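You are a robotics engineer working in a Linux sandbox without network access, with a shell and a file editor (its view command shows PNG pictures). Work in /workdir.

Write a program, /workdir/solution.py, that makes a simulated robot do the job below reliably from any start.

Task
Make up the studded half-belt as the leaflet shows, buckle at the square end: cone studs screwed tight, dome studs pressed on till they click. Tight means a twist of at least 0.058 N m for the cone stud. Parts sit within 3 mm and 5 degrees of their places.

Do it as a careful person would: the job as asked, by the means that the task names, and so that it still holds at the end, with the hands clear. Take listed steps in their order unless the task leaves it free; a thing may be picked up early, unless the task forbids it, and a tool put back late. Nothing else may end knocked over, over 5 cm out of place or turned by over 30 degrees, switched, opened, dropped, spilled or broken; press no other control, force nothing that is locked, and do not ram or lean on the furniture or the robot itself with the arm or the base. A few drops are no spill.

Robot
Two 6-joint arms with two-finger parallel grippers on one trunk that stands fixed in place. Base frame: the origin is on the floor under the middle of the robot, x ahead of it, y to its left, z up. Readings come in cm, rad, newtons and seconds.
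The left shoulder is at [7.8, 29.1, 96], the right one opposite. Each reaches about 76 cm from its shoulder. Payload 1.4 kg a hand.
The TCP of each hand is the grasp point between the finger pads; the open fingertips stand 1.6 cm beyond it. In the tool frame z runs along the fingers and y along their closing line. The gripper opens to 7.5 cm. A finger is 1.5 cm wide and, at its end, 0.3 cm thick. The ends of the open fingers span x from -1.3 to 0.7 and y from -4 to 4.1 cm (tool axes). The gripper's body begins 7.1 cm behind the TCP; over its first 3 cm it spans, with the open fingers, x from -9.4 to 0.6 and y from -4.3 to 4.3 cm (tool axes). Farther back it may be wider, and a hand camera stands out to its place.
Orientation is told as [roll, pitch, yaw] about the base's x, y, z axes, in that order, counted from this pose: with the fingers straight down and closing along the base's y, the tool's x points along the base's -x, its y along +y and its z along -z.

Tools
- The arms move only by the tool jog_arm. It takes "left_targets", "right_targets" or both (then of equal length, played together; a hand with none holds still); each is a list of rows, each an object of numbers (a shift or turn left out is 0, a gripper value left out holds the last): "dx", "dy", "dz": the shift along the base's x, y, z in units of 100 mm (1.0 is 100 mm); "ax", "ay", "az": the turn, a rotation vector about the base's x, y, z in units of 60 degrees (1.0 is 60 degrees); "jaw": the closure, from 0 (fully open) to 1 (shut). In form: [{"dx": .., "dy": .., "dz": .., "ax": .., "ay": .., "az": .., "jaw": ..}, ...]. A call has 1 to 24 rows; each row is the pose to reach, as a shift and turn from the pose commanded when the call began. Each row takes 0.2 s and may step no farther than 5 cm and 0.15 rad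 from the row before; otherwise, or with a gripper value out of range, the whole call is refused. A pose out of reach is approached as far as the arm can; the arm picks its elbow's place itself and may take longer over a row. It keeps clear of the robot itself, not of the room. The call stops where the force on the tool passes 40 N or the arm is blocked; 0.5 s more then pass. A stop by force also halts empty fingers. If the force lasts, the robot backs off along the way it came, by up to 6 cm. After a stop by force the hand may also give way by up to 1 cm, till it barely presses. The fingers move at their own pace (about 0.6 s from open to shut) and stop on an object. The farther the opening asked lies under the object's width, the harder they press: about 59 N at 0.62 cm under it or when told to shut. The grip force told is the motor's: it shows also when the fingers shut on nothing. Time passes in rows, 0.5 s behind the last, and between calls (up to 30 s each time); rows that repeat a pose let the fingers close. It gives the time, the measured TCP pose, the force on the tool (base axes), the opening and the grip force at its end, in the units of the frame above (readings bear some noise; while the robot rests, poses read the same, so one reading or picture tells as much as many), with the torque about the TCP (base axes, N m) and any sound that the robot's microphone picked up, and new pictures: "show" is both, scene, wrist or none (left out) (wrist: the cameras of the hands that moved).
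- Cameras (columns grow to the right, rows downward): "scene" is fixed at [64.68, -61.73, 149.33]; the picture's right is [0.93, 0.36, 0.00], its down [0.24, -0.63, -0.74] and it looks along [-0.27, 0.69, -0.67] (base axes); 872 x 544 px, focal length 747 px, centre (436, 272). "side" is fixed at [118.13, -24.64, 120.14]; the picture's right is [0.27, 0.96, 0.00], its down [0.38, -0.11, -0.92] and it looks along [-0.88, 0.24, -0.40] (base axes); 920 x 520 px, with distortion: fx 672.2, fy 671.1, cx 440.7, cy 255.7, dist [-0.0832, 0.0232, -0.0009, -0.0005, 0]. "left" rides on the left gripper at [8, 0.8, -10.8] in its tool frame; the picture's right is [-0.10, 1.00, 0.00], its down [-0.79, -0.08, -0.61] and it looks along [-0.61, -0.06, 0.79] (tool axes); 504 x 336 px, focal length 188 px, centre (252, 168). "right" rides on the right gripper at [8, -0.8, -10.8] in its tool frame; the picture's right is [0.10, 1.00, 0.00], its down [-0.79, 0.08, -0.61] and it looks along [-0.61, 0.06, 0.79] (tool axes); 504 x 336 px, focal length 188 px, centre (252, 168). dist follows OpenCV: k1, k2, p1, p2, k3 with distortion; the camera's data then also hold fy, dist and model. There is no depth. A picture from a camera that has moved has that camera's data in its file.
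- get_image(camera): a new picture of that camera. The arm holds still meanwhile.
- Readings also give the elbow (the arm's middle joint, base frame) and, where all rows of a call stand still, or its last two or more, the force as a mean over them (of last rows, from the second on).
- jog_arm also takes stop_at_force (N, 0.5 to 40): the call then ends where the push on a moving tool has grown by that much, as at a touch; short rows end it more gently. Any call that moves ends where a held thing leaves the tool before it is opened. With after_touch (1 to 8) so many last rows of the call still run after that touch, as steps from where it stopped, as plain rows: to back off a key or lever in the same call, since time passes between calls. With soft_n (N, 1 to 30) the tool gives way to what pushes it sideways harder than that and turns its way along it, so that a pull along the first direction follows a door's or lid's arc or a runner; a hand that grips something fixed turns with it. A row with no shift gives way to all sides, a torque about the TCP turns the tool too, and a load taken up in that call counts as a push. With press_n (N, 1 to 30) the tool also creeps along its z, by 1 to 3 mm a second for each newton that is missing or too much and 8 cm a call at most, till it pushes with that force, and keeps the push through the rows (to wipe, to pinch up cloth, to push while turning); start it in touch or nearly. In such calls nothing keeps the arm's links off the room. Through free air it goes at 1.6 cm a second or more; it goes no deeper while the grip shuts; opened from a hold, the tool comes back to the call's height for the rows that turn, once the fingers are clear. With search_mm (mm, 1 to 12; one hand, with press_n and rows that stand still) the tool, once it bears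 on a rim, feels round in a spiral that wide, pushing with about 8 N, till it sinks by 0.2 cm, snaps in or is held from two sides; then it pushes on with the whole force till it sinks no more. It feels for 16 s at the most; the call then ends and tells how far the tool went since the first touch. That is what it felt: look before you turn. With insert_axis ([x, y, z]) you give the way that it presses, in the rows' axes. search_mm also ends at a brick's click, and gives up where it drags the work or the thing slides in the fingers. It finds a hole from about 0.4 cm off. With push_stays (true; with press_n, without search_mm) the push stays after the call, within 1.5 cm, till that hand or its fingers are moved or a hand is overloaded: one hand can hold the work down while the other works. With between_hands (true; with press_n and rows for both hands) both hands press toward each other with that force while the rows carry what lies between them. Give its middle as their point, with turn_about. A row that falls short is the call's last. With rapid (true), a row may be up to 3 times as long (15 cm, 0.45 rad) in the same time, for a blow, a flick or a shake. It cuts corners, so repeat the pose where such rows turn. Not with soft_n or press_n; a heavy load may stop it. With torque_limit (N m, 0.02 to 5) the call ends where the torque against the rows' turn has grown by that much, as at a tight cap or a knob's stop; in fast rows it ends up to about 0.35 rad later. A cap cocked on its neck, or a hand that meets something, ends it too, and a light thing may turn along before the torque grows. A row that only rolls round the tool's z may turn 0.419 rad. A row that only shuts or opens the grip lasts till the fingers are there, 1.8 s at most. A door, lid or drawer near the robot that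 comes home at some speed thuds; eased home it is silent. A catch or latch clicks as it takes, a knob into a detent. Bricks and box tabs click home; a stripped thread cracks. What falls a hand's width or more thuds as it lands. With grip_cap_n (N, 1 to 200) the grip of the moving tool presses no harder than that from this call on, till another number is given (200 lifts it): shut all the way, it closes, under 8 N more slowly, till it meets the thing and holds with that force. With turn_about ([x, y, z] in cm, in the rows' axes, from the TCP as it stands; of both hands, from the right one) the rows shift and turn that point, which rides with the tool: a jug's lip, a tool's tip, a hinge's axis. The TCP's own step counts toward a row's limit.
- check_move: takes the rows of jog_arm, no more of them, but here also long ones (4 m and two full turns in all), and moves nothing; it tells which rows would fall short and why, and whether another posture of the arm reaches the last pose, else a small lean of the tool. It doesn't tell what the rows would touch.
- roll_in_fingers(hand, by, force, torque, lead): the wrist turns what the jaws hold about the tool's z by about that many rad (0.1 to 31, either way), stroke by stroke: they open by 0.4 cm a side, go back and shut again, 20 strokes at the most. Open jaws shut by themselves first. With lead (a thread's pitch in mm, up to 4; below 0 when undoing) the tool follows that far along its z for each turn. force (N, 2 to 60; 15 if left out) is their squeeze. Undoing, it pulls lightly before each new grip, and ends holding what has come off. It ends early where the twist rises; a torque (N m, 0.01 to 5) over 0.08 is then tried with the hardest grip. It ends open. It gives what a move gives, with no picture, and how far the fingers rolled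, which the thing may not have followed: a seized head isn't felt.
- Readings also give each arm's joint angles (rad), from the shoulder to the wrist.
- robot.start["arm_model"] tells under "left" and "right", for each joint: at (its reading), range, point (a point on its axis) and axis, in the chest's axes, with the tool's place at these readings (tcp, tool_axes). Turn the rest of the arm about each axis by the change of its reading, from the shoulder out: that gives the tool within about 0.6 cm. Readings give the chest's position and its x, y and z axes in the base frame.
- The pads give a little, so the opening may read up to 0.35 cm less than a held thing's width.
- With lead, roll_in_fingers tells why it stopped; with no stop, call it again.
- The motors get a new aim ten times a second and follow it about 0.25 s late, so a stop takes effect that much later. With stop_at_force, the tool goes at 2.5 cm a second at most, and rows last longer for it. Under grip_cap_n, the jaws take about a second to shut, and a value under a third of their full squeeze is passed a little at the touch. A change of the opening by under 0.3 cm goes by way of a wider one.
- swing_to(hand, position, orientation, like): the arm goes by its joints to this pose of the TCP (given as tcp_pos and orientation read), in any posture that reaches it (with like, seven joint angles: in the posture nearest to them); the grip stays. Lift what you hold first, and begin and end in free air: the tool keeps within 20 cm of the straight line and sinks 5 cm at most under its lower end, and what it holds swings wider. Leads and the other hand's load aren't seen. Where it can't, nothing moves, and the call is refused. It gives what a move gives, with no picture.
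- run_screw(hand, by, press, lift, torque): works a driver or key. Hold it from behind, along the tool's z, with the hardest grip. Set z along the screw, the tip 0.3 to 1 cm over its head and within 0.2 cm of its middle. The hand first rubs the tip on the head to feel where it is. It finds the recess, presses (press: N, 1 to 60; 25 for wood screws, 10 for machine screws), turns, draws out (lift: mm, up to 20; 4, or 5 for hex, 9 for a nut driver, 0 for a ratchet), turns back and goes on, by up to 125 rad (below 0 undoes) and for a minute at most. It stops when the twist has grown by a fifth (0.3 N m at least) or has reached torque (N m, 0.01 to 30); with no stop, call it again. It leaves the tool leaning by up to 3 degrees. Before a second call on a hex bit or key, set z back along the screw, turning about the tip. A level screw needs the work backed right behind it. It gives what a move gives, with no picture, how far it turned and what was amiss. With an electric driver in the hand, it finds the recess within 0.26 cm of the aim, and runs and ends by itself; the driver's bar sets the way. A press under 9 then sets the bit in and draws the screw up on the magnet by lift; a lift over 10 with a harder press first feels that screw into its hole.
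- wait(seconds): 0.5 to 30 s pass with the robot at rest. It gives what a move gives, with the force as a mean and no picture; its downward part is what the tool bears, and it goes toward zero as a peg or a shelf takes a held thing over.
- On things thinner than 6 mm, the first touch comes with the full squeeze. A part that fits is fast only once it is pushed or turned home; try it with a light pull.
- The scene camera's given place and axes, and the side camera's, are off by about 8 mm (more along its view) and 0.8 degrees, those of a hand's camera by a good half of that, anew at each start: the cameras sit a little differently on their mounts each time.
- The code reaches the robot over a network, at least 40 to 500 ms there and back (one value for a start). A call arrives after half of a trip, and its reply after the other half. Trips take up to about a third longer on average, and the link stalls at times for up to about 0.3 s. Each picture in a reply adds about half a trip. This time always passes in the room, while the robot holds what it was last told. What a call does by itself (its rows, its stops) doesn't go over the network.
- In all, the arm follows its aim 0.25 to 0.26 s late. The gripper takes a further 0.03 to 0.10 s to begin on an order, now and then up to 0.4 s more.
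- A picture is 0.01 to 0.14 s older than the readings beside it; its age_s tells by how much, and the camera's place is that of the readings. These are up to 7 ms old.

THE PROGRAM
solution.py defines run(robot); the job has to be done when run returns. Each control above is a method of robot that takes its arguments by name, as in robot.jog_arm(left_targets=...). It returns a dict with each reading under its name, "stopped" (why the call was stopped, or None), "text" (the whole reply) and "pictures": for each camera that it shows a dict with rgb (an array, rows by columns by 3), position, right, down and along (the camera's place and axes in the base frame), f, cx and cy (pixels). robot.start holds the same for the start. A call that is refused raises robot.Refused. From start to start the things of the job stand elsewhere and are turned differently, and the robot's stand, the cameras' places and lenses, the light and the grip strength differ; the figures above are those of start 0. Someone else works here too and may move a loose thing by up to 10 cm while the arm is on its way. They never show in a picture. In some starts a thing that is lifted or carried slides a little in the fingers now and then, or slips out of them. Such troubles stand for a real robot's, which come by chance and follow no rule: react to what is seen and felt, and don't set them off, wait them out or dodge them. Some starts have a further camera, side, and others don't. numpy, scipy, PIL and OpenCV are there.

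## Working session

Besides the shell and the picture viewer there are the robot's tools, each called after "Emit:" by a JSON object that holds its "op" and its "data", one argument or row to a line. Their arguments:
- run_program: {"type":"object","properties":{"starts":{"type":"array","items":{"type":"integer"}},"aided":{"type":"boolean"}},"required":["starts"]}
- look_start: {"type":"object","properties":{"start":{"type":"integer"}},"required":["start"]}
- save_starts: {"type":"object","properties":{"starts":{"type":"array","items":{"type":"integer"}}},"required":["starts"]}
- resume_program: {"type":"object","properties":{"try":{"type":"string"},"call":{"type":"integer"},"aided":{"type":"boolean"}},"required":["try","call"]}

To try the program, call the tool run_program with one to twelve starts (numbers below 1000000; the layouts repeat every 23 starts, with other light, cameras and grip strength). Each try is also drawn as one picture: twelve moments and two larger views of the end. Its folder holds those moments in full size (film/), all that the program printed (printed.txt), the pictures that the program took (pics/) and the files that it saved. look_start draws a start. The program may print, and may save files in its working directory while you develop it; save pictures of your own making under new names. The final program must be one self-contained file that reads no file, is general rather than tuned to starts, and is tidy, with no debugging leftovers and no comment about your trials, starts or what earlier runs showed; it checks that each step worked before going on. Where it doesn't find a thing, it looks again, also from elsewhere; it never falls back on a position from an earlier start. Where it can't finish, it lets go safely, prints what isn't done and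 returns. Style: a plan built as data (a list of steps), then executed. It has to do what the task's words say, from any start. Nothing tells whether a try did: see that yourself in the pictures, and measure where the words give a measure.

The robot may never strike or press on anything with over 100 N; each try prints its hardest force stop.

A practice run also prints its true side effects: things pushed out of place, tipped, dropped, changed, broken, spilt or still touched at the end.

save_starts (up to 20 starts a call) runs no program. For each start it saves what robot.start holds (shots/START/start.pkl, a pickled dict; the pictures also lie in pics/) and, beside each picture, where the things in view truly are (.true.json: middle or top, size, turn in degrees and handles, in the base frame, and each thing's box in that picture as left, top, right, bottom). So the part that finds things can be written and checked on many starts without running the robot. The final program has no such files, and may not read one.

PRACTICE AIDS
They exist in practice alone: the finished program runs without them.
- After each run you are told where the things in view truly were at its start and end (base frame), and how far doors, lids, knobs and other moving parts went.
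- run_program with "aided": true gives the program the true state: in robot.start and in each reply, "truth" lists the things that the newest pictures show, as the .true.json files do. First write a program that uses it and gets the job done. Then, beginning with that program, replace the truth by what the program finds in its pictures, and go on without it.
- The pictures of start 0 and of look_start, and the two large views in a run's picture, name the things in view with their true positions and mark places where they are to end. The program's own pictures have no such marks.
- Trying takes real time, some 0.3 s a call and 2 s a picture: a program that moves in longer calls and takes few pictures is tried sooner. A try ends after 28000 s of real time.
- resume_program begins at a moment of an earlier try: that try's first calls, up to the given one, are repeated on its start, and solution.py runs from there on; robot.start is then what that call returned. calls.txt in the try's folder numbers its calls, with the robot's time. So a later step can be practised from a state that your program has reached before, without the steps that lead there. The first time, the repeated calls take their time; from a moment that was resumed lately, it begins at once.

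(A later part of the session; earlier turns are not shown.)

Emit:
{"op": "run_program", "data": {
  "starts": [1000,1001,1002,1003,1004,1005,1006,1007,1008,1009,1010,1011],
  "aided": false
}}

```text
start 1000: the program ran to its end; ended at 1439 s after 552 calls; force stops 0; side effects: none; picture: runs/056_start1000/film.png
truly, at the start (base frame, cm): buckle tab middle [28.0, 13.7, 75.5], turned -63.0 degrees; ring tab middle [56.1, -15.8, 75.5], turned 136.0 degrees; filler strip middle [66.6, 6.6, 75.5], turned -53.0 degrees; face strap middle [50.8, 23.4, 75.4], turned -42.0 degrees; rosette washer middle [45.4, 1.6, 75.3], turned -42.0 degrees; rosette washer middle [49.6, -2.2, 75.3], turned -42.0 degrees; cone stud middle [34.3, 2.0, 75.0], turned 112.0 degrees; cone stud middle [38.5, -3.1, 75.0], turned -84.0 degrees; cone stud middle [44.2, -11.8, 75.0], turned -113.0 degrees; cone stud middle [41.2, -8.2, 75.0], turned -11.0 degrees; dome stud middle [35.7, 8.0, 74.6], turned -61.0 degrees; dome stud middle [41.0, 0.5, 74.6], turned -36.0 degrees; dome stud middle [43.6, -3.8, 74.6], turned -39.0 degrees; strap rest middle [28.1, 13.6, 74.6], turned -63.0 degrees; strap rest middle [50.8, 23.4, 74.6], turned -42.0 degrees; brown box lid flap middle [21.8, 34.1, 74.1], turned to 0.0 degrees (shut 90.0, open 0.0)
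truly, at the end (base frame, cm): buckle tab middle [45.6, 14.7, 75.1], turned -43.0 degrees; ring tab middle [61.3, 0.0, 75.1], turned 136.0 degrees; filler strip middle [53.7, 7.0, 75.1], turned -43.0 degrees; face strap middle [53.7, 7.1, 75.6], turned -43.0 degrees; rosette washer middle [45.5, 14.8, 75.9], turned 141.0 degrees; rosette washer middle [61.9, -0.5, 75.9], turned -34.0 degrees; cone stud middle [48.6, 11.9, 76.8], turned 114.0 degrees; cone stud middle [45.5, 14.8, 77.1], turned -69.0 degrees; cone stud middle [61.9, -0.6, 77.1], turned -117.0 degrees; cone stud middle [58.8, 2.3, 76.8], turned -18.0 degrees; dome stud middle [51.2, 9.4, 76.4], turned -59.0 degrees; dome stud middle [53.7, 7.1, 76.4], turned -19.0 degrees; dome stud middle [56.2, 4.8, 76.4], turned -21.0 degrees; brown box lid flap middle [21.8, 34.1, 74.1], turned to 0.0 degrees (shut 90.0, open 0.0); brown box left lid wing middle [23.3, 47.1, 74.1], turned to 0.0 degrees (shut 90.0, open 0.0); brown box lid middle [15.9, 40.0, 74.1], turned to 0.0 degrees (shut 90.0, open 0.0)
truly, parts that move: brown box lid flap turns from 90 (shut) to 0 (open) degrees: 0 at the start, 0 to 0 on the way, 0 at the end; brown box left lid wing turns from 90 (shut) to 0 (open) degrees: 0 at the start, 0 to 0 on the way, 0 at the end; brown box lid turns from 90 (shut) to 0 (open) degrees: 0 at the start, 0 to 0 on the way, 0 at the end
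The half-belt is made up.

start 1001: the program ran to its end; ended at 1135 s after 506 calls; force stops 0; side effects: none; picture: runs/056_start1001/film.png
truly, at the start (base frame, cm): buckle tab middle [40.4, 16.0, 75.5], turned -96.0 degrees; ring tab middle [39.8, -22.5, 75.5], turned 81.0 degrees; filler strip middle [62.7, -12.8, 75.5], turned -101.0 degrees; face strap middle [61.6, 13.0, 75.4], turned -90.0 degrees; rosette washer middle [43.2, -0.7, 75.3], turned -90.0 degrees; rosette washer middle [43.2, -6.3, 75.3], turned -90.0 degrees; cone stud middle [34.8, 2.0, 75.0], turned -144.0 degrees; cone stud middle [38.3, -10.7, 75.0], turned -121.0 degrees; cone stud middle [35.1, -3.1, 75.0], turned 25.0 degrees; cone stud middle [32.8, -17.2, 75.0], turned -2.0 degrees; dome stud middle [39.5, 5.3, 74.6], turned 173.0 degrees; dome stud middle [38.5, -2.0, 74.6], turned -106.0 degrees; dome stud middle [39.4, -5.7, 74.6], turned -100.0 degrees; strap rest middle [40.4, 15.8, 74.6], turned -96.0 degrees; brown box lid flap middle [49.5, 38.7, 74.1], turned to 0.0 degrees (shut 90.0, open 0.0); washer rest middle [43.2, -3.5, 74.6], turned -90.0 degrees
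truly, at the end (base frame, cm): buckle tab middle [51.5, 7.3, 75.1], turned -90.0 degrees; ring tab middle [51.7, -14.1, 75.1], turned 91.0 degrees; filler strip middle [51.6, -3.7, 75.1], turned -90.0 degrees; face strap middle [51.5, -3.6, 75.6], turned -89.0 degrees; rosette washer middle [51.4, 7.5, 75.9], turned -70.0 degrees; rosette washer middle [51.6, -14.9, 75.9], turned -125.0 degrees; cone stud middle [51.5, 3.3, 76.8], turned -145.0 degrees; cone stud middle [51.6, -14.9, 77.1], turned -155.0 degrees; cone stud middle [51.6, -10.7, 76.8], turned -9.0 degrees; cone stud middle [51.5, 7.5, 77.1], turned 17.0 degrees; dome stud middle [51.5, -0.3, 76.4], turned 158.0 degrees; dome stud middle [51.5, -3.7, 76.4], turned -122.0 degrees; dome stud middle [51.6, -7.1, 76.4], turned -100.0 degrees; brown box right lid wing middle [39.2, 46.8, 74.1], turned to 0.0 degrees (shut 90.0, open 0.0); brown box right back ear middle [38.2, 55.9, 74.1], turned to 0.0 degrees (shut 90.0, open 0.0); brown box lid flap middle [49.5, 38.7, 74.1], turned to 0.0 degrees (shut 90.0, open 0.0)
truly, parts that move: brown box lid flap turns from 90 (shut) to 0 (open) degrees: 0 at the start, 0 to 0 on the way, 0 at the end; brown box right lid wing turns from 90 (shut) to 0 (open) degrees: 0 at the start, 0 to 0 on the way, 0 at the end; brown box right back ear turns from 90 (shut) to 0 (open) degrees: 0 at the start, 0 to 0 on the way, 0 at the end
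The half-belt is made up.

start 1002: the program ran to its end; ended at 1483 s after 629 calls; force stops 0; side effects: none; picture: runs/056_start1002/film.png
truly, at the start (base frame, cm): buckle tab middle [32.6, 5.3, 75.5], turned -58.0 degrees; ring tab middle [54.9, -22.0, 75.5], turned 140.0 degrees; filler strip middle [74.1, -7.3, 75.5], turned -28.0 degrees; face strap middle [56.2, 12.4, 75.4], turned -51.0 degrees; rosette washer middle [45.5, -6.9, 75.3], turned -37.0 degrees; rosette washer middle [49.9, -10.3, 75.3], turned -37.0 degrees; cone stud middle [25.4, 1.5, 75.0], turned 84.0 degrees; cone stud middle [35.2, -6.1, 75.0], turned 11.0 degrees; cone stud middle [37.7, -12.8, 75.0], turned -90.0 degrees; cone stud middle [51.5, -27.6, 75.0], turned -18.0 degrees; dome stud middle [39.7, -5.5, 74.6], turned -16.0 degrees; dome stud middle [41.4, -10.9, 74.6], turned -20.0 degrees; dome stud middle [49.2, -15.7, 74.6], turned -56.0 degrees; washer rest middle [47.7, -8.6, 74.6], turned -37.0 degrees; strap rest middle [32.7, 5.2, 74.6], turned -58.0 degrees; strap rest middle [54.8, -22.0, 74.6], turned -40.0 degrees
truly, at the end (base frame, cm): buckle tab middle [45.9, 5.9, 75.1], turned -42.0 degrees; ring tab middle [61.9, -8.5, 75.1], turned 138.0 degrees; filler strip middle [54.1, -1.5, 75.1], turned -42.0 degrees; face strap middle [54.1, -1.5, 75.6], turned -42.0 degrees; rosette washer middle [45.8, 6.0, 75.9], turned 7.0 degrees; rosette washer middle [62.5, -9.0, 75.9], turned -35.0 degrees; cone stud middle [45.8, 5.9, 77.1], turned 110.0 degrees; cone stud middle [48.9, 3.1, 76.8], turned 18.0 degrees; cone stud middle [59.3, -6.2, 76.8], turned -94.0 degrees; cone stud middle [62.4, -9.0, 77.1], turned 9.0 degrees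; dome stud middle [54.1, -1.5, 76.4], turned 2.0 degrees; dome stud middle [51.6, 0.7, 76.4], turned -2.0 degrees; dome stud middle [56.6, -3.8, 76.4], turned -40.0 degrees; brown box left lid wing middle [23.4, 40.0, 74.1], turned to 0.0 degrees (shut 90.0, open 0.0); brown box left back ear middle [17.6, 47.2, 74.1], turned to 0.0 degrees (shut 90.0, open 0.0); brown box lid middle [15.9, 32.9, 74.1], turned to 0.0 degrees (shut 90.0, open 0.0)
truly, parts that move: brown box left lid wing turns from 90 (shut) to 0 (open) degrees: 0 at the start, 0 to 0 on the way, 0 at the end; brown box left back ear turns from 90 (shut) to 0 (open) degrees: 0 at the start, 0 to 0 on the way, 0 at the end; brown box lid turns from 90 (shut) to 0 (open) degrees: 0 at the start, 0 to 0 on the way, 0 at the end; brown box lid flap turns from 90 (shut) to 0 (open) degrees: 0 at the start, 0 to 0 on the way, 0 at the end
Trouble: the cone stud would not go over its posts
The half-belt is made up.

start 1003: the program ran to its end; ended at 1474 s after 563 calls; force stops 0; side effects: none; picture: runs/056_start1003/film.png
truly, at the start (base frame, cm): buckle tab middle [28.8, 8.4, 75.5], turned -40.0 degrees; ring tab middle [57.6, -20.8, 75.5], turned 129.0 degrees; filler strip middle [70.0, -1.8, 75.5], turned -45.0 degrees; face strap middle [55.5, 13.2, 75.4], turned -44.0 degrees; rosette washer middle [37.5, -0.9, 75.3], turned -26.0 degrees; rosette washer middle [42.5, -3.3, 75.3], turned -26.0 degrees; cone stud middle [31.9, -3.3, 75.0], turned 108.0 degrees; cone stud middle [46.1, -10.0, 75.0], turned 0.0 degrees; cone stud middle [44.3, -18.8, 75.0], turned -16.0 degrees; cone stud middle [52.4, -29.1, 75.0], turned 115.0 degrees; dome stud middle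 [35.4, -6.0, 74.6], turned 61.0 degrees; dome stud middle [38.5, -9.6, 74.6], turned 84.0 degrees; dome stud middle [49.3, -12.4, 74.6], turned -150.0 degrees; strap rest middle [29.0, 8.3, 74.6], turned -40.0 degrees; washer rest middle [40.0, -2.1, 74.6], turned -26.0 degrees; brown box lid flap middle [21.8, 27.0, 74.1], turned to 0.0 degrees (shut 90.0, open 0.0)
truly, at the end (base frame, cm): buckle tab middle [45.9, 6.2, 75.1], turned -41.0 degrees; ring tab middle [62.1, -7.8, 75.1], turned 139.0 degrees; filler strip middle [54.2, -1.0, 75.1], turned -41.0 degrees; face strap middle [54.2, -1.0, 75.6], turned -41.0 degrees; rosette washer middle [62.7, -8.3, 75.9], turned 79.0 degrees; rosette washer middle [45.7, 6.4, 75.9], turned 93.0 degrees; cone stud middle [48.9, 3.6, 76.8], turned 115.0 degrees; cone stud middle [62.7, -8.3, 77.1], turned -13.0 degrees; cone stud middle [59.5, -5.6, 76.8], turned -9.0 degrees; cone stud middle [45.8, 6.4, 77.1], turned 147.0 degrees; dome stud middle [51.6, 1.2, 76.4], turned 50.0 degrees; dome stud middle [56.8, -3.2, 76.3], turned 115.0 degrees; dome stud middle [54.2, -1.0, 76.4], turned -147.0 degrees; brown box left lid wing middle [23.4, 40.0, 74.1], turned to 0.0 degrees (shut 90.0, open 0.0); brown box left back ear middle [17.6, 47.2, 74.1], turned to 0.0 degrees (shut 90.0, open 0.0); brown box lid middle [15.9, 32.9, 74.1], turned to 0.0 degrees (shut 90.0, open 0.0)
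truly, parts that move: brown box lid flap turns from 90 (shut) to 0 (open) degrees: 0 at the start, 0 to 0 on the way, 0 at the end; brown box left lid wing turns from 90 (shut) to 0 (open) degrees: 0 at the start, 0 to 0 on the way, 0 at the end; brown box left back ear turns from 90 (shut) to 0 (open) degrees: 0 at the start, 0 to 0 on the way, 0 at the end; brown box lid turns from 90 (shut) to 0 (open) degrees: 0 at the start, 0 to 0 on the way, 0 at the end
Trouble: the dome stud is not where it should be
The half-belt is made up.

start 1004: the program ran to its end; ended at 1399 s after 582 calls; force stops 0; side effects: none; picture: runs/056_start1004/film.png
truly, at the start (base frame, cm): buckle tab middle [27.7, 13.8, 75.5], turned -78.0 degrees; ring tab middle [55.4, -15.8, 75.5], turned 135.0 degrees; filler strip middle [71.9, 3.6, 75.5], turned -37.0 degrees; face strap middle [50.8, 24.1, 75.4], turned -45.0 degrees; rosette washer middle [46.5, 0.4, 75.3], turned -49.0 degrees; rosette washer middle [50.2, -3.9, 75.3], turned -49.0 degrees; cone stud middle [35.9, 1.0, 75.0], turned 110.0 degrees; cone stud middle [39.1, -4.0, 75.0], turned -50.0 degrees; cone stud middle [45.8, -8.7, 75.0], turned -92.0 degrees; cone stud middle [60.6, -13.2, 75.0], turned 35.0 degrees; dome stud middle [39.9, 4.2, 74.6], turned -36.0 degrees; dome stud middle [42.8, -5.6, 74.6], turned -76.0 degrees; dome stud middle [50.0, -9.6, 74.6], turned 141.0 degrees; strap rest middle [27.7, 13.7, 74.6], turned -78.0 degrees; strap rest middle [50.8, 24.1, 74.6], turned -45.0 degrees; brown box lid flap middle [21.8, 34.1, 74.1], turned to 0.0 degrees (shut 90.0, open 0.0)
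truly, at the end (base frame, cm): buckle tab middle [45.5, 14.9, 75.1], turned -41.0 degrees; ring tab middle [61.6, 0.6, 75.1], turned 138.0 degrees; filler strip middle [53.8, 7.6, 75.1], turned 139.0 degrees; face strap middle [53.8, 7.6, 75.6], turned -42.0 degrees; rosette washer middle [45.4, 15.0, 75.9], turned 47.0 degrees; rosette washer middle [62.2, 0.1, 75.9], turned -106.0 degrees; cone stud middle [48.5, 12.2, 76.8], turned 113.0 degrees; cone stud middle [45.4, 15.0, 77.1], turned -50.0 degrees; cone stud middle [59.0, 2.9, 76.8], turned -102.0 degrees; cone stud middle [62.1, 0.1, 77.1], turned 43.0 degrees; dome stud middle [53.8, 7.6, 76.4], turned -33.0 degrees; dome stud middle [51.2, 9.8, 76.4], turned -58.0 degrees; dome stud middle [56.3, 5.3, 76.4], turned 159.0 degrees; brown box lid flap middle [21.8, 34.1, 74.1], turned to 0.0 degrees (shut 90.0, open 0.0); brown box left lid wing middle [23.4, 47.1, 74.1], turned to 0.0 degrees (shut 90.0, open 0.0); brown box lid middle [15.9, 40.0, 74.1], turned to 0.0 degrees (shut 90.0, open 0.0)
truly, parts that move: brown box lid flap turns from 90 (shut) to 0 (open) degrees: 0 at the start, 0 to 0 on the way, 0 at the end; brown box left lid wing turns from 90 (shut) to 0 (open) degrees: 0 at the start, 0 to 0 on the way, 0 at the end; brown box lid turns from 90 (shut) to 0 (open) degrees: 0 at the start, 0 to 0 on the way, 0 at the end
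The half-belt is made up.

start 1005: the program ran to its end; ended at 1230 s after 516 calls; force stops 0; side effects: none; picture: runs/056_start1005/film.png
truly, at the start (base frame, cm): buckle tab middle [30.7, 10.9, 75.5], turned -86.0 degrees; ring tab middle [34.0, -25.2, 75.5], turned 96.0 degrees; filler strip middle [58.4, -26.9, 75.5], turned -103.0 degrees; face strap middle [58.3, -1.3, 75.4], turned -95.0 degrees; rosette washer middle [38.2, -5.8, 75.3], turned -91.0 degrees; rosette washer middle [38.1, -11.4, 75.3], turned -91.0 degrees; cone stud middle [32.1, -11.9, 75.0], turned 12.0 degrees; cone stud middle [27.4, -7.4, 75.0], turned -65.0 degrees; cone stud middle [36.2, -16.1, 75.0], turned -28.0 degrees; cone stud middle [28.4, -13.2, 75.0], turned -127.0 degrees; dome stud middle [33.9, -0.8, 74.6], turned 140.0 degrees; dome stud middle [37.4, 5.4, 74.6], turned -89.0 degrees; dome stud middle [32.0, -6.2, 74.6], turned -118.0 degrees; strap rest middle [30.8, 10.8, 74.6], turned -86.0 degrees; washer rest middle [38.1, -8.6, 74.6], turned -91.0 degrees; strap rest middle [34.0, -25.1, 74.6], turned -84.0 degrees
truly, at the end (base frame, cm): buckle tab middle [46.0, 3.2, 75.1], turned -89.0 degrees; ring tab middle [46.6, -18.2, 75.1], turned 91.0 degrees; filler strip middle [46.3, -7.8, 75.1], turned -89.0 degrees; face strap middle [46.3, -7.8, 75.6], turned -89.0 degrees; rosette washer middle [46.0, 3.4, 75.9], turned -162.0 degrees; rosette washer middle [46.6, -19.1, 75.9], turned -134.0 degrees; cone stud middle [46.1, 3.4, 77.1], turned -18.0 degrees; cone stud middle [46.2, -0.8, 76.8], turned -111.0 degrees; cone stud middle [46.6, -19.0, 77.1], turned -59.0 degrees; cone stud middle [46.5, -14.8, 76.8], turned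 144.0 degrees; dome stud middle [46.3, -7.8, 76.4], turned 126.0 degrees; dome stud middle [46.2, -4.4, 76.4], turned -103.0 degrees; dome stud middle [46.4, -11.2, 76.4], turned -132.0 degrees; brown box right lid wing middle [34.2, 41.8, 74.1], turned to 0.0 degrees (shut 90.0, open 0.0); brown box right back ear middle [33.2, 50.9, 74.1], turned to 0.0 degrees (shut 90.0, open 0.0); brown box lid middle [44.5, 42.0, 74.1], turned to 0.0 degrees (shut 90.0, open 0.0)
truly, parts that move: brown box right lid wing turns from 90 (shut) to 0 (open) degrees: 0 at the start, 0 to 0 on the way, 0 at the end; brown box right back ear turns from 90 (shut) to 0 (open) degrees: 0 at the start, 0 to 0 on the way, 0 at the end; brown box lid turns from 90 (shut) to 0 (open) degrees: 0 at the start, 0 to 0 on the way, 0 at the end
Trouble: the cone stud is not where it should be
The half-belt is made up.

start 1006: the program ran to its end; ended at 1593 s after 630 calls; force stops 0; side effects: none; picture: runs/056_start1006/film.png
truly, at the start (base frame, cm): buckle tab middle [35.1, 1.3, 75.5], turned -37.0 degrees; ring tab middle [62.6, -24.8, 75.5], turned 145.0 degrees; filler strip middle [76.0, -7.0, 75.5], turned -18.0 degrees; face strap middle [61.5, 7.6, 75.4], turned -32.0 degrees; rosette washer middle [52.0, -12.4, 75.3], turned -48.0 degrees; rosette washer middle [55.7, -16.6, 75.3], turned -48.0 degrees; cone stud middle [46.4, -10.1, 75.0], turned 103.0 degrees; cone stud middle [43.6, -12.5, 75.0], turned -67.0 degrees; cone stud middle [53.3, -28.2, 75.0], turned -17.0 degrees; cone stud middle [42.4, -17.8, 75.0], turned -62.0 degrees; dome stud middle [42.4, -4.3, 74.6], turned -139.0 degrees; dome stud middle [42.1, -8.7, 74.6], turned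 -47.0 degrees; dome stud middle [48.6, -19.3, 74.6], turned -109.0 degrees; strap rest middle [35.3, 1.2, 74.6], turned -37.0 degrees; brown box lid flap middle [25.3, 23.5, 74.1], turned to 0.0 degrees (shut 90.0, open 0.0); brown box lid middle [19.4, 29.4, 74.1], turned to 0.0 degrees (shut 90.0, open 0.0)
truly, at the end (base frame, cm): buckle tab middle [49.8, 2.5, 75.1], turned -42.0 degrees; ring tab middle [65.6, -12.0, 75.1], turned 137.0 degrees; filler strip middle [57.8, -5.0, 75.1], turned -43.0 degrees; face strap middle [57.9, -4.9, 75.6], turned -43.0 degrees; rosette washer middle [49.6, 2.6, 75.9], turned 59.0 degrees; rosette washer middle [66.2, -12.5, 75.9], turned -70.0 degrees; cone stud middle [66.1, -12.5, 77.1], turned 74.0 degrees; cone stud middle [63.0, -9.7, 76.8], turned -89.0 degrees; cone stud middle [49.6, 2.6, 77.1], turned -13.0 degrees; cone stud middle [52.7, -0.2, 76.8], turned -58.0 degrees; dome stud middle [57.9, -5.0, 76.4], turned -134.0 degrees; dome stud middle [55.4, -2.7, 76.4], turned -43.0 degrees; dome stud middle [60.4, -7.3, 76.4], turned -106.0 degrees; brown box left lid wing middle [26.9, 36.5, 74.1], turned to 0.0 degrees (shut 90.0, open 0.0); brown box left back ear middle [21.1, 43.6, 74.1], turned to 0.0 degrees (shut 90.0, open 0.0); brown box lid middle [19.4, 29.4, 74.1], turned to 0.0 degrees (shut 90.0, open 0.0)
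truly, parts that move: brown box lid flap turns from 90 (shut) to 0 (open) degrees: 0 at the start, 0 to 0 on the way, 0 at the end; brown box lid turns from 90 (shut) to 0 (open) degrees: 0 at the start, 0 to 0 on the way, 0 at the end; brown box left lid wing turns from 90 (shut) to 0 (open) degrees: 0 at the start, 0 to 0 on the way, 0 at the end; brown box left back ear turns from 90 (shut) to 0 (open) degrees: 0 at the start, 0 to 0 on the way, 0 at the end
Trouble: the cone stud is not where it should be
The half-belt is made up.

start 1007: the program ran to its end; ended at 1654 s after 607 calls; force stops 0; side effects: none; picture: runs/056_start1007/film.png
truly, at the start (base frame, cm): buckle tab middle [35.4, -0.2, 75.5], turned -71.0 degrees; ring tab middle [60.6, -24.1, 75.5], turned 135.0 degrees; filler strip middle [76.0, -6.9, 75.5], turned -48.0 degrees; face strap middle [57.6, 9.8, 75.4], turned -50.0 degrees; rosette washer middle [48.8, -9.3, 75.3], turned -40.0 degrees; rosette washer middle [53.1, -12.9, 75.3], turned -40.0 degrees; cone stud middle [37.9, -10.9, 75.0], turned -75.0 degrees; cone stud middle [41.1, -15.4, 75.0], turned -105.0 degrees; cone stud middle [44.6, -19.7, 75.0], turned 95.0 degrees; cone stud middle [55.0, -32.0, 75.0], turned -131.0 degrees; dome stud middle [42.2, -9.8, 74.6], turned -85.0 degrees; dome stud middle [46.2, -16.3, 74.6], turned -54.0 degrees; dome stud middle [50.4, -18.0, 74.6], turned -15.0 degrees; strap rest middle [35.4, -0.4, 74.6], turned -71.0 degrees; brown box lid flap middle [25.3, 23.5, 74.1], turned to 0.0 degrees (shut 90.0, open 0.0); washer rest middle [50.9, -11.1, 74.6], turned -40.0 degrees
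truly, at the end (base frame, cm): buckle tab middle [49.4, 2.7, 75.1], turned -43.0 degrees; ring tab middle [65.1, -11.7, 75.1], turned 137.0 degrees; filler strip middle [57.5, -4.7, 75.1], turned -43.0 degrees; face strap middle [57.4, -4.7, 75.6], turned -43.0 degrees; rosette washer middle [49.2, 2.9, 75.9], turned 51.0 degrees; rosette washer middle [65.7, -12.3, 75.9], turned 156.0 degrees; cone stud middle [52.3, 0.0, 76.8], turned -88.0 degrees; cone stud middle [62.6, -9.5, 76.8], turned -111.0 degrees; cone stud middle [65.7, -12.3, 77.1], turned 84.0 degrees; cone stud middle [49.2, 2.8, 77.1], turned -115.0 degrees; dome stud middle [57.5, -4.8, 76.4], turned -82.0 degrees; dome stud middle [55.0, -2.4, 76.4], turned -37.0 degrees; dome stud middle [60.0, -7.1, 76.4], turned -13.0 degrees; brown box left lid wing middle [26.9, 36.5, 74.1], turned to 0.0 degrees (shut 90.0, open 0.0); brown box left back ear middle [21.1, 43.6, 74.1], turned to 0.0 degrees (shut 90.0, open 0.0); brown box lid middle [19.4, 29.4, 74.1], turned to 0.0 degrees (shut 90.0, open 0.0)
truly, parts that move: brown box lid flap turns from 90 (shut) to 0 (open) degrees: 0 at the start, 0 to 0 on the way, 0 at the end; brown box left lid wing turns from 90 (shut) to 0 (open) degrees: 0 at the start, 0 to 0 on the way, 0 at the end; brown box left back ear turns from 90 (shut) to 0 (open) degrees: 0 at the start, 0 to 0 on the way, 0 at the end; brown box lid turns from 90 (shut) to 0 (open) degrees: 0 at the start, 0 to 0 on the way, 0 at the end
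The half-belt is made up.

start 1008: the program ran to its end; ended at 1293 s after 546 calls; force stops 0; side effects: none; picture: runs/056_start1008/film.png
truly, at the start (base frame, cm): buckle tab middle [29.7, 16.3, 75.5], turned -76.0 degrees; ring tab middle [54.1, -13.2, 75.5], turned 136.0 degrees; filler strip middle [68.7, 6.3, 75.5], turned -68.0 degrees; face strap middle [50.7, 22.8, 75.4], turned -37.0 degrees; rosette washer middle [45.2, 1.3, 75.3], turned -47.0 degrees; rosette washer middle [49.0, -2.8, 75.3], turned -47.0 degrees; cone stud middle [32.8, -0.2, 75.0], turned 176.0 degrees; cone stud middle [35.0, 5.2, 75.0], turned -31.0 degrees; cone stud middle [43.8, -11.8, 75.0], turned -45.0 degrees; cone stud middle [40.6, -8.1, 75.0], turned 115.0 degrees; dome stud middle [42.0, 5.8, 74.6], turned 86.0 degrees; dome stud middle [38.5, -4.7, 74.6], turned -37.0 degrees; dome stud middle [43.7, -4.1, 74.6], turned -90.0 degrees; strap rest middle [29.8, 16.1, 74.6], turned -76.0 degrees; strap rest middle [50.7, 22.8, 74.6], turned -37.0 degrees; brown box lid flap middle [21.8, 34.1, 74.1], turned to 0.0 degrees (shut 90.0, open 0.0)
truly, at the end (base frame, cm): buckle tab middle [46.7, 14.0, 75.1], turned -45.0 degrees; ring tab middle [61.8, -1.2, 75.1], turned 135.0 degrees; filler strip middle [54.5, 6.2, 75.1], turned -45.0 degrees; face strap middle [54.4, 6.2, 75.6], turned -45.0 degrees; rosette washer middle [46.4, 14.1, 75.9], turned 4.0 degrees; rosette washer middle [62.4, -1.7, 75.9], turned 128.0 degrees; cone stud middle [46.5, 14.1, 77.1], turned 170.0 degrees; cone stud middle [49.5, 11.1, 76.8], turned -24.0 degrees; cone stud middle [62.4, -1.7, 77.1], turned -49.0 degrees; cone stud middle [59.4, 1.3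, 76.8], turned 103.0 degrees; dome stud middle [56.8, 3.8, 76.4], turned 85.0 degrees; dome stud middle [52.0, 8.6, 76.4], turned -22.0 degrees; dome stud middle [54.4, 6.2, 76.4], turned -75.0 degrees; brown box lid flap middle [21.8, 34.1, 74.1], turned to 0.0 degrees (shut 90.0, open 0.0); brown box left lid wing middle [23.3, 47.1, 74.1], turned to 0.0 degrees (shut 90.0, open 0.0); brown box lid middle [15.9, 40.0, 74.1], turned to 0.0 degrees (shut 90.0, open 0.0)
truly, parts that move: brown box lid flap turns from 90 (shut) to 0 (open) degrees: 0 at the start, 0 to 0 on the way, 0 at the end; brown box left lid wing turns from 90 (shut) to 0 (open) degrees: 0 at the start, 0 to 0 on the way, 0 at the end; brown box lid turns from 90 (shut) to 0 (open) degrees: 0 at the start, 0 to 0 on the way, 0 at the end
The half-belt is made up.

start 1009: the program ran to its end; ended at 1402 s after 583 calls; force stops 0; side effects: none; picture: runs/056_start1009/film.png
truly, at the start (base frame, cm): buckle tab middle [29.1, 3.2, 75.5], turned -15.0 degrees; ring tab middle [54.6, -25.2, 75.5], turned 145.0 degrees; filler strip middle [71.7, 1.7, 75.5], turned -37.0 degrees; face strap middle [55.7, 16.4, 75.4], turned -61.0 degrees; rosette washer middle [45.6, -6.4, 75.3], turned -51.0 degrees; rosette washer middle [49.2, -10.8, 75.3], turned -51.0 degrees; cone stud middle [37.9, -6.6, 75.0], turned -20.0 degrees; cone stud middle [34.6, -9.4, 75.0], turned -60.0 degrees; cone stud middle [44.0, -17.9, 75.0], turned 16.0 degrees; cone stud middle [47.2, -20.5, 75.0], turned -3.0 degrees; dome stud middle [36.4, -2.7, 74.6], turned 18.0 degrees; dome stud middle [39.9, -11.8, 74.6], turned -39.0 degrees; dome stud middle [52.1, -14.9, 74.6], turned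 79.0 degrees; strap rest middle [29.2, 3.2, 74.6], turned -15.0 degrees; washer rest middle [47.4, -8.6, 74.6], turned -51.0 degrees; brown box lid flap middle [21.8, 27.0, 74.1], turned to 0.0 degrees (shut 90.0, open 0.0)
truly, at the end (base frame, cm): buckle tab middle [45.9, 5.5, 75.1], turned -41.0 degrees; ring tab middle [62.0, -8.7, 75.1], turned 139.0 degrees; filler strip middle [54.1, -1.9, 75.1], turned -41.0 degrees; face strap middle [54.1, -1.9, 75.6], turned -41.0 degrees; rosette washer middle [45.7, 5.6, 75.9], turned 147.0 degrees; rosette washer middle [62.6, -9.2, 75.9], turned -155.0 degrees; cone stud middle [48.9, 2.8, 76.8], turned -59.0 degrees; cone stud middle [45.7, 5.5, 77.1], turned -66.0 degrees; cone stud middle [59.4, -6.5, 76.8], turned -2.0 degrees; cone stud middle [62.6, -9.2, 77.1], turned -7.0 degrees; dome stud middle [51.6, 0.4, 76.4], turned 37.0 degrees; dome stud middle [54.2, -1.9, 76.4], turned -20.0 degrees; dome stud middle [56.7, -4.1, 76.4], turned 99.0 degrees; brown box left lid wing middle [23.4, 40.0, 74.1], turned to 0.0 degrees (shut 90.0, open 0.0); brown box left back ear middle [17.6, 47.2, 74.1], turned to 0.0 degrees (shut 90.0, open 0.0); brown box lid middle [15.9, 32.9, 74.1], turned to 0.0 degrees (shut 90.0, open 0.0)
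truly, parts that move: brown box lid flap turns from 90 (shut) to 0 (open) degrees: 0 at the start, 0 to 0 on the way, 0 at the end; brown box left lid wing turns from 90 (shut) to 0 (open) degrees: 0 at the start, 0 to 0 on the way, 0 at the end; brown box left back ear turns from 90 (shut) to 0 (open) degrees: 0 at the start, 0 to 0 on the way, 0 at the end; brown box lid turns from 90 (shut) to 0 (open) degrees: 0 at the start, 0 to 0 on the way, 0 at the end
The half-belt is made up.

start 1010: the program ran to its end; ended at 1681 s after 652 calls; force stops 0; side effects: none; picture: runs/056_start1010/film.png
truly, at the start (base frame, cm): buckle tab middle [34.2, 8.5, 75.5], turned -42.0 degrees; ring tab middle [60.0, -20.1, 75.5], turned 132.0 degrees; filler strip middle [70.6, 3.2, 75.5], turned -44.0 degrees; face strap middle [58.9, 20.9, 75.4], turned -38.0 degrees; rosette washer middle [48.2, -1.4, 75.3], turned -40.0 degrees; rosette washer middle [52.4, -5.0, 75.3], turned -40.0 degrees; cone stud middle [42.6, 2.8, 75.0], turned 166.0 degrees; cone stud middle [40.4, -7.0, 75.0], turned 2.0 degrees; cone stud middle [46.9, -12.7, 75.0], turned -49.0 degrees; cone stud middle [51.9, -14.7, 75.0], turned 164.0 degrees; dome stud middle [39.1, -0.9, 74.6], turned 60.0 degrees; dome stud middle [45.6, -8.4, 74.6], turned 83.0 degrees; dome stud middle [58.2, -10.9, 74.6], turned 135.0 degrees; strap rest middle [34.3, 8.4, 74.6], turned -42.0 degrees; brown box lid flap middle [25.3, 30.5, 74.1], turned to 0.0 degrees (shut 90.0, open 0.0); brown box right lid wing middle [12.3, 29.0, 74.1], turned to 0.0 degrees (shut 90.0, open 0.0)
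truly, at the end (base frame, cm): buckle tab middle [49.8, 9.2, 75.1], turned -40.0 degrees; ring tab middle [66.2, -4.5, 75.1], turned 140.0 degrees; filler strip middle [58.1, 2.2, 75.1], turned -40.0 degrees; face strap middle [58.2, 2.2, 75.6], turned -40.0 degrees; rosette washer middle [49.6, 9.4, 75.9], turned 22.0 degrees; rosette washer middle [66.8, -5.0, 75.9], turned 42.0 degrees; cone stud middle [52.9, 6.7, 76.8], turned 167.0 degrees; cone stud middle [49.6, 9.4, 77.1], turned 6.0 degrees; cone stud middle [63.6, -2.3, 76.8], turned -41.0 degrees; cone stud middle [66.8, -5.0, 77.1], turned 163.0 degrees; dome stud middle [55.6, 4.4, 76.4], turned 55.0 degrees; dome stud middle [58.2, 2.2, 76.4], turned 89.0 degrees; dome stud middle [60.8, 0.0, 76.4], turned 140.0 degrees; brown box left lid wing middle [26.9, 43.6, 74.1], turned to 0.0 degrees (shut 90.0, open 0.0); brown box lid middle [19.4, 36.5, 74.1], turned to 0.0 degrees (shut 90.0, open 0.0); brown box lid flap middle [25.3, 30.5, 74.1], turned to 0.0 degrees (shut 90.0, open 0.0)
truly, parts that move: brown box lid flap turns from 90 (shut) to 0 (open) degrees: 0 at the start, 0 to 0 on the way, 0 at the end; brown box right lid wing turns from 90 (shut) to 0 (open) degrees: 0 at the start, 0 to 0 on the way, 0 at the end; brown box left lid wing turns from 90 (shut) to 0 (open) degrees: 0 at the start, 0 to 0 on the way, 0 at the end; brown box lid turns from 90 (shut) to 0 (open) degrees: 0 at the start, 0 to 0 on the way, 0 at the end
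Trouble: the dome stud did not click
The half-belt is made up.

start 1011: the program ran to its end; ended at 1574 s after 619 calls; force stops 0; side effects: none; picture: runs/056_start1011/film.png
truly, at the start (base frame, cm): buckle tab middle [30.9, 19.6, 75.5], turned -36.0 degrees; ring tab middle [55.8, -9.3, 75.5], turned 100.0 degrees; filler strip middle [72.0, 9.2, 75.5], turned -40.0 degrees; face strap middle [55.2, 24.7, 75.4], turned -47.0 degrees; rosette washer middle [43.4, 9.3, 75.3], turned -43.0 degrees; rosette washer middle [47.4, 5.4, 75.3], turned -43.0 degrees; cone stud middle [30.8, 9.8, 75.0], turned -27.0 degrees; cone stud middle [33.0, 6.7, 75.0], turned -117.0 degrees; cone stud middle [48.8, -3.8, 75.0], turned -179.0 degrees; cone stud middle [42.0, -0.5, 75.0], turned 140.0 degrees; dome stud middle [35.7, 11.8, 74.6], turned -12.0 degrees; dome stud middle [39.7, 14.2, 74.6], turned -35.0 degrees; dome stud middle [40.7, 3.4, 74.6], turned 57.0 degrees; strap rest middle [31.0, 19.5, 74.6], turned -36.0 degrees; washer rest middle [45.4, 7.4, 74.6], turned -43.0 degrees; brown box lid flap middle [21.8, 41.1, 74.1], turned to 0.0 degrees (shut 90.0, open 0.0)
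truly, at the end (base frame, cm): buckle tab middle [44.6, 21.6, 75.1], turned -46.0 degrees; ring tab middle [59.7, 6.5, 75.1], turned 135.0 degrees; filler strip middle [52.4, 13.8, 75.1], turned -45.0 degrees; face strap middle [52.3, 13.8, 75.6], turned -45.0 degrees; rosette washer middle [44.4, 21.7, 75.9], turned 2.0 degrees; rosette washer middle [60.3, 5.8, 75.9], turned 169.0 degrees; cone stud middle [44.5, 21.7, 77.1], turned -33.0 degrees; cone stud middle [47.4, 18.8, 76.8], turned -124.0 degrees; cone stud middle [60.3, 5.9, 77.1], turned -178.0 degrees; cone stud middle [57.3, 8.8, 76.8], turned 127.0 degrees; dome stud middle [50.0, 16.2, 76.4], turned 3.0 degrees; dome stud middle [54.8, 11.4, 76.4], turned -35.0 degrees; dome stud middle [52.4, 13.8, 76.4], turned 71.0 degrees; brown box lid flap middle [21.8, 41.1, 74.1], turned to 0.0 degrees (shut 90.0, open 0.0); brown box lid middle [15.9, 47.1, 74.1], turned to 0.0 degrees (shut 90.0, open 0.0); brown box left lid wing middle [23.4, 54.2, 74.1], turned to 0.0 degrees (shut 90.0, open 0.0)
truly, parts that move: brown box lid flap turns from 90 (shut) to 0 (open) degrees: 0 at the start, 0 to 0 on the way, 0 at the end; brown box lid turns from 90 (shut) to 0 (open) degrees: 0 at the start, 0 to 0 on the way, 0 at the end; brown box left lid wing turns from 90 (shut) to 0 (open) degrees: 0 at the start, 0 to 0 on the way, 0 at the end
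Trouble: the filler strip could not be lined up
The half-belt is made up.
```

```bash
cd /workdir; cp solution.py tmp/solution_056_final.py; ls runs/056_start1000 runs/056_start1000/film; ls runs/056_start1000/pics | wc -l; cat runs/056_start1003/printed.txt; df -h . | tail -1
```

```text
runs/056_start1000:
calls.txt
film
film.png
pics
printed.txt
solution.py

runs/056_start1000/film:
00_0s.png
01_35s.png
02_86s.png
03_139s.png
04_225s.png
05_325s.png
06_506s.png
07_700s.png
08_869s.png
09_1016s.png
10_1254s.png
11_1439s.png
296
Trouble: the dome stud is not where it should be
The half-belt is made up.
/dev/vda        252G   19G   63G  23% /
```

View /workdir/runs/056_start1003/film.png

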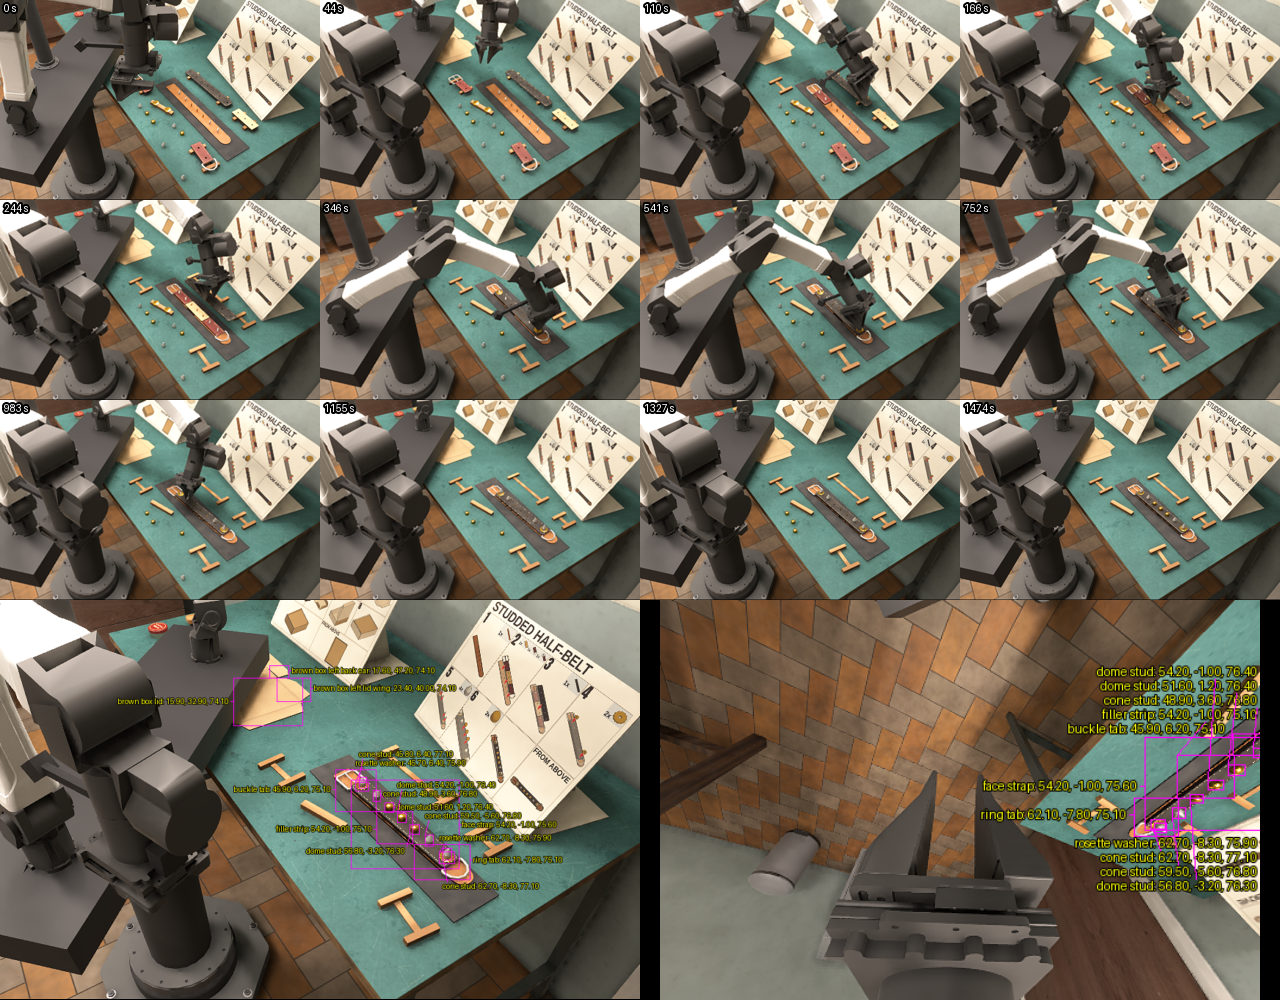

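```bash
cd /workdir; head -c 1500 runs/056_start1010/calls.txt; echo; tail -5 runs/056_start1010/calls.txt | cut -c1-300; for d in runs/056_*; do echo $d $(grep -c snap $d/calls.txt) $(grep -ci "thud\|crack" $d/calls.txt); done
```

```text
1 2.5 s jog_arm
2 4.8 s jog_arm
3 4.9 s get_image
4 16.7 s jog_arm
5 20.3 s jog_arm
6 25.0 s jog_arm
7 30.4 s jog_arm
8 35.7 s jog_arm
9 39.4 s jog_arm
10 44.1 s jog_arm
11 50.0 s jog_arm
12 52.4 s jog_arm
13 52.5 s get_image
14 54.6 s jog_arm
15 55.9 s jog_arm
16 60.1 s jog_arm
17 62.4 s jog_arm
18 64.3 s jog_arm
19 66.2 s jog_arm
20 66.4 s get_image
21 68.8 s jog_arm
22 70.7 s jog_arm
23 70.9 s get_image
24 73.3 s jog_arm
25 75.3 s jog_arm
26 77.2 s jog_arm
27 77.4 s get_image
28 79.8 s jog_arm
29 80.0 s get_image
30 81.6 s jog_arm
31 82.7 s jog_arm
32 83.8 s jog_arm
33 85.0 s jog_arm
34 86.1 s jog_arm
35 87.3 s jog_arm
36 88.3 s jog_arm
37 88.5 s get_image
38 90.0 s jog_arm
39 91.3 s jog_arm
40 126.9 s jog_arm
41 130.3 s jog_arm
42 132.7 s jog_arm
43 134.6 s jog_arm
44 134.8 s get_image
45 136.7 s jog_arm
46 137.6 s jog_arm
47 139.3 s jog_arm
48 141.2 s jog_arm
49 142.1 s jog_arm
50 143.4 s jog_arm
51 149.0 s jog_arm
52 150.4 s jog_arm
53 153.0 s jog_arm
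54 154.1 s jog_arm
55 155.2 s jog_arm
56 156.2 s jog_arm
57 157.3 s jog_arm
58 158.8 s jog_arm
59 160.7 s jog_arm
60 162.4 s jog_arm
61 163.9 s jog_arm
62 172.9 s jog_arm
63 176.0 s jog_arm
64 178.5 s jog_arm
65 178.6 s get_image
66 180.8 s jog_arm
67 182.1 s jog_arm
68 187.7 s jog_arm
69 189.2 s jog_arm
70 191.8 s jog_arm
71 191.9 s get_image
72 194.5 s jog_arm
73 194.7 s get_image
74 196.3 s jog_arm
75 197.4 s jog_arm
76 198.5 s jog_arm
77 199.6 s jog_arm
78 200.7 s jog_arm
79 201.8 s jog_arm
80 201.9 s get_image
81 203.
648 1670.3 s get_image
649 1671.6 s jog_arm
650 1673.5 s jog_arm
651 1674.8 s jog_arm
652 1680.2 s jog_arm
runs/056_start1000 0 0
runs/056_start1001 0 0
runs/056_start1002 0 0
runs/056_start1003 0 0
runs/056_start1004 0 0
runs/056_start1005 0 0
runs/056_start1006 0 0
runs/056_start1007 0 0
runs/056_start1008 0 0
runs/056_start1009 0 0
runs/056_start1010 0 0
runs/056_start1011 0 0
```

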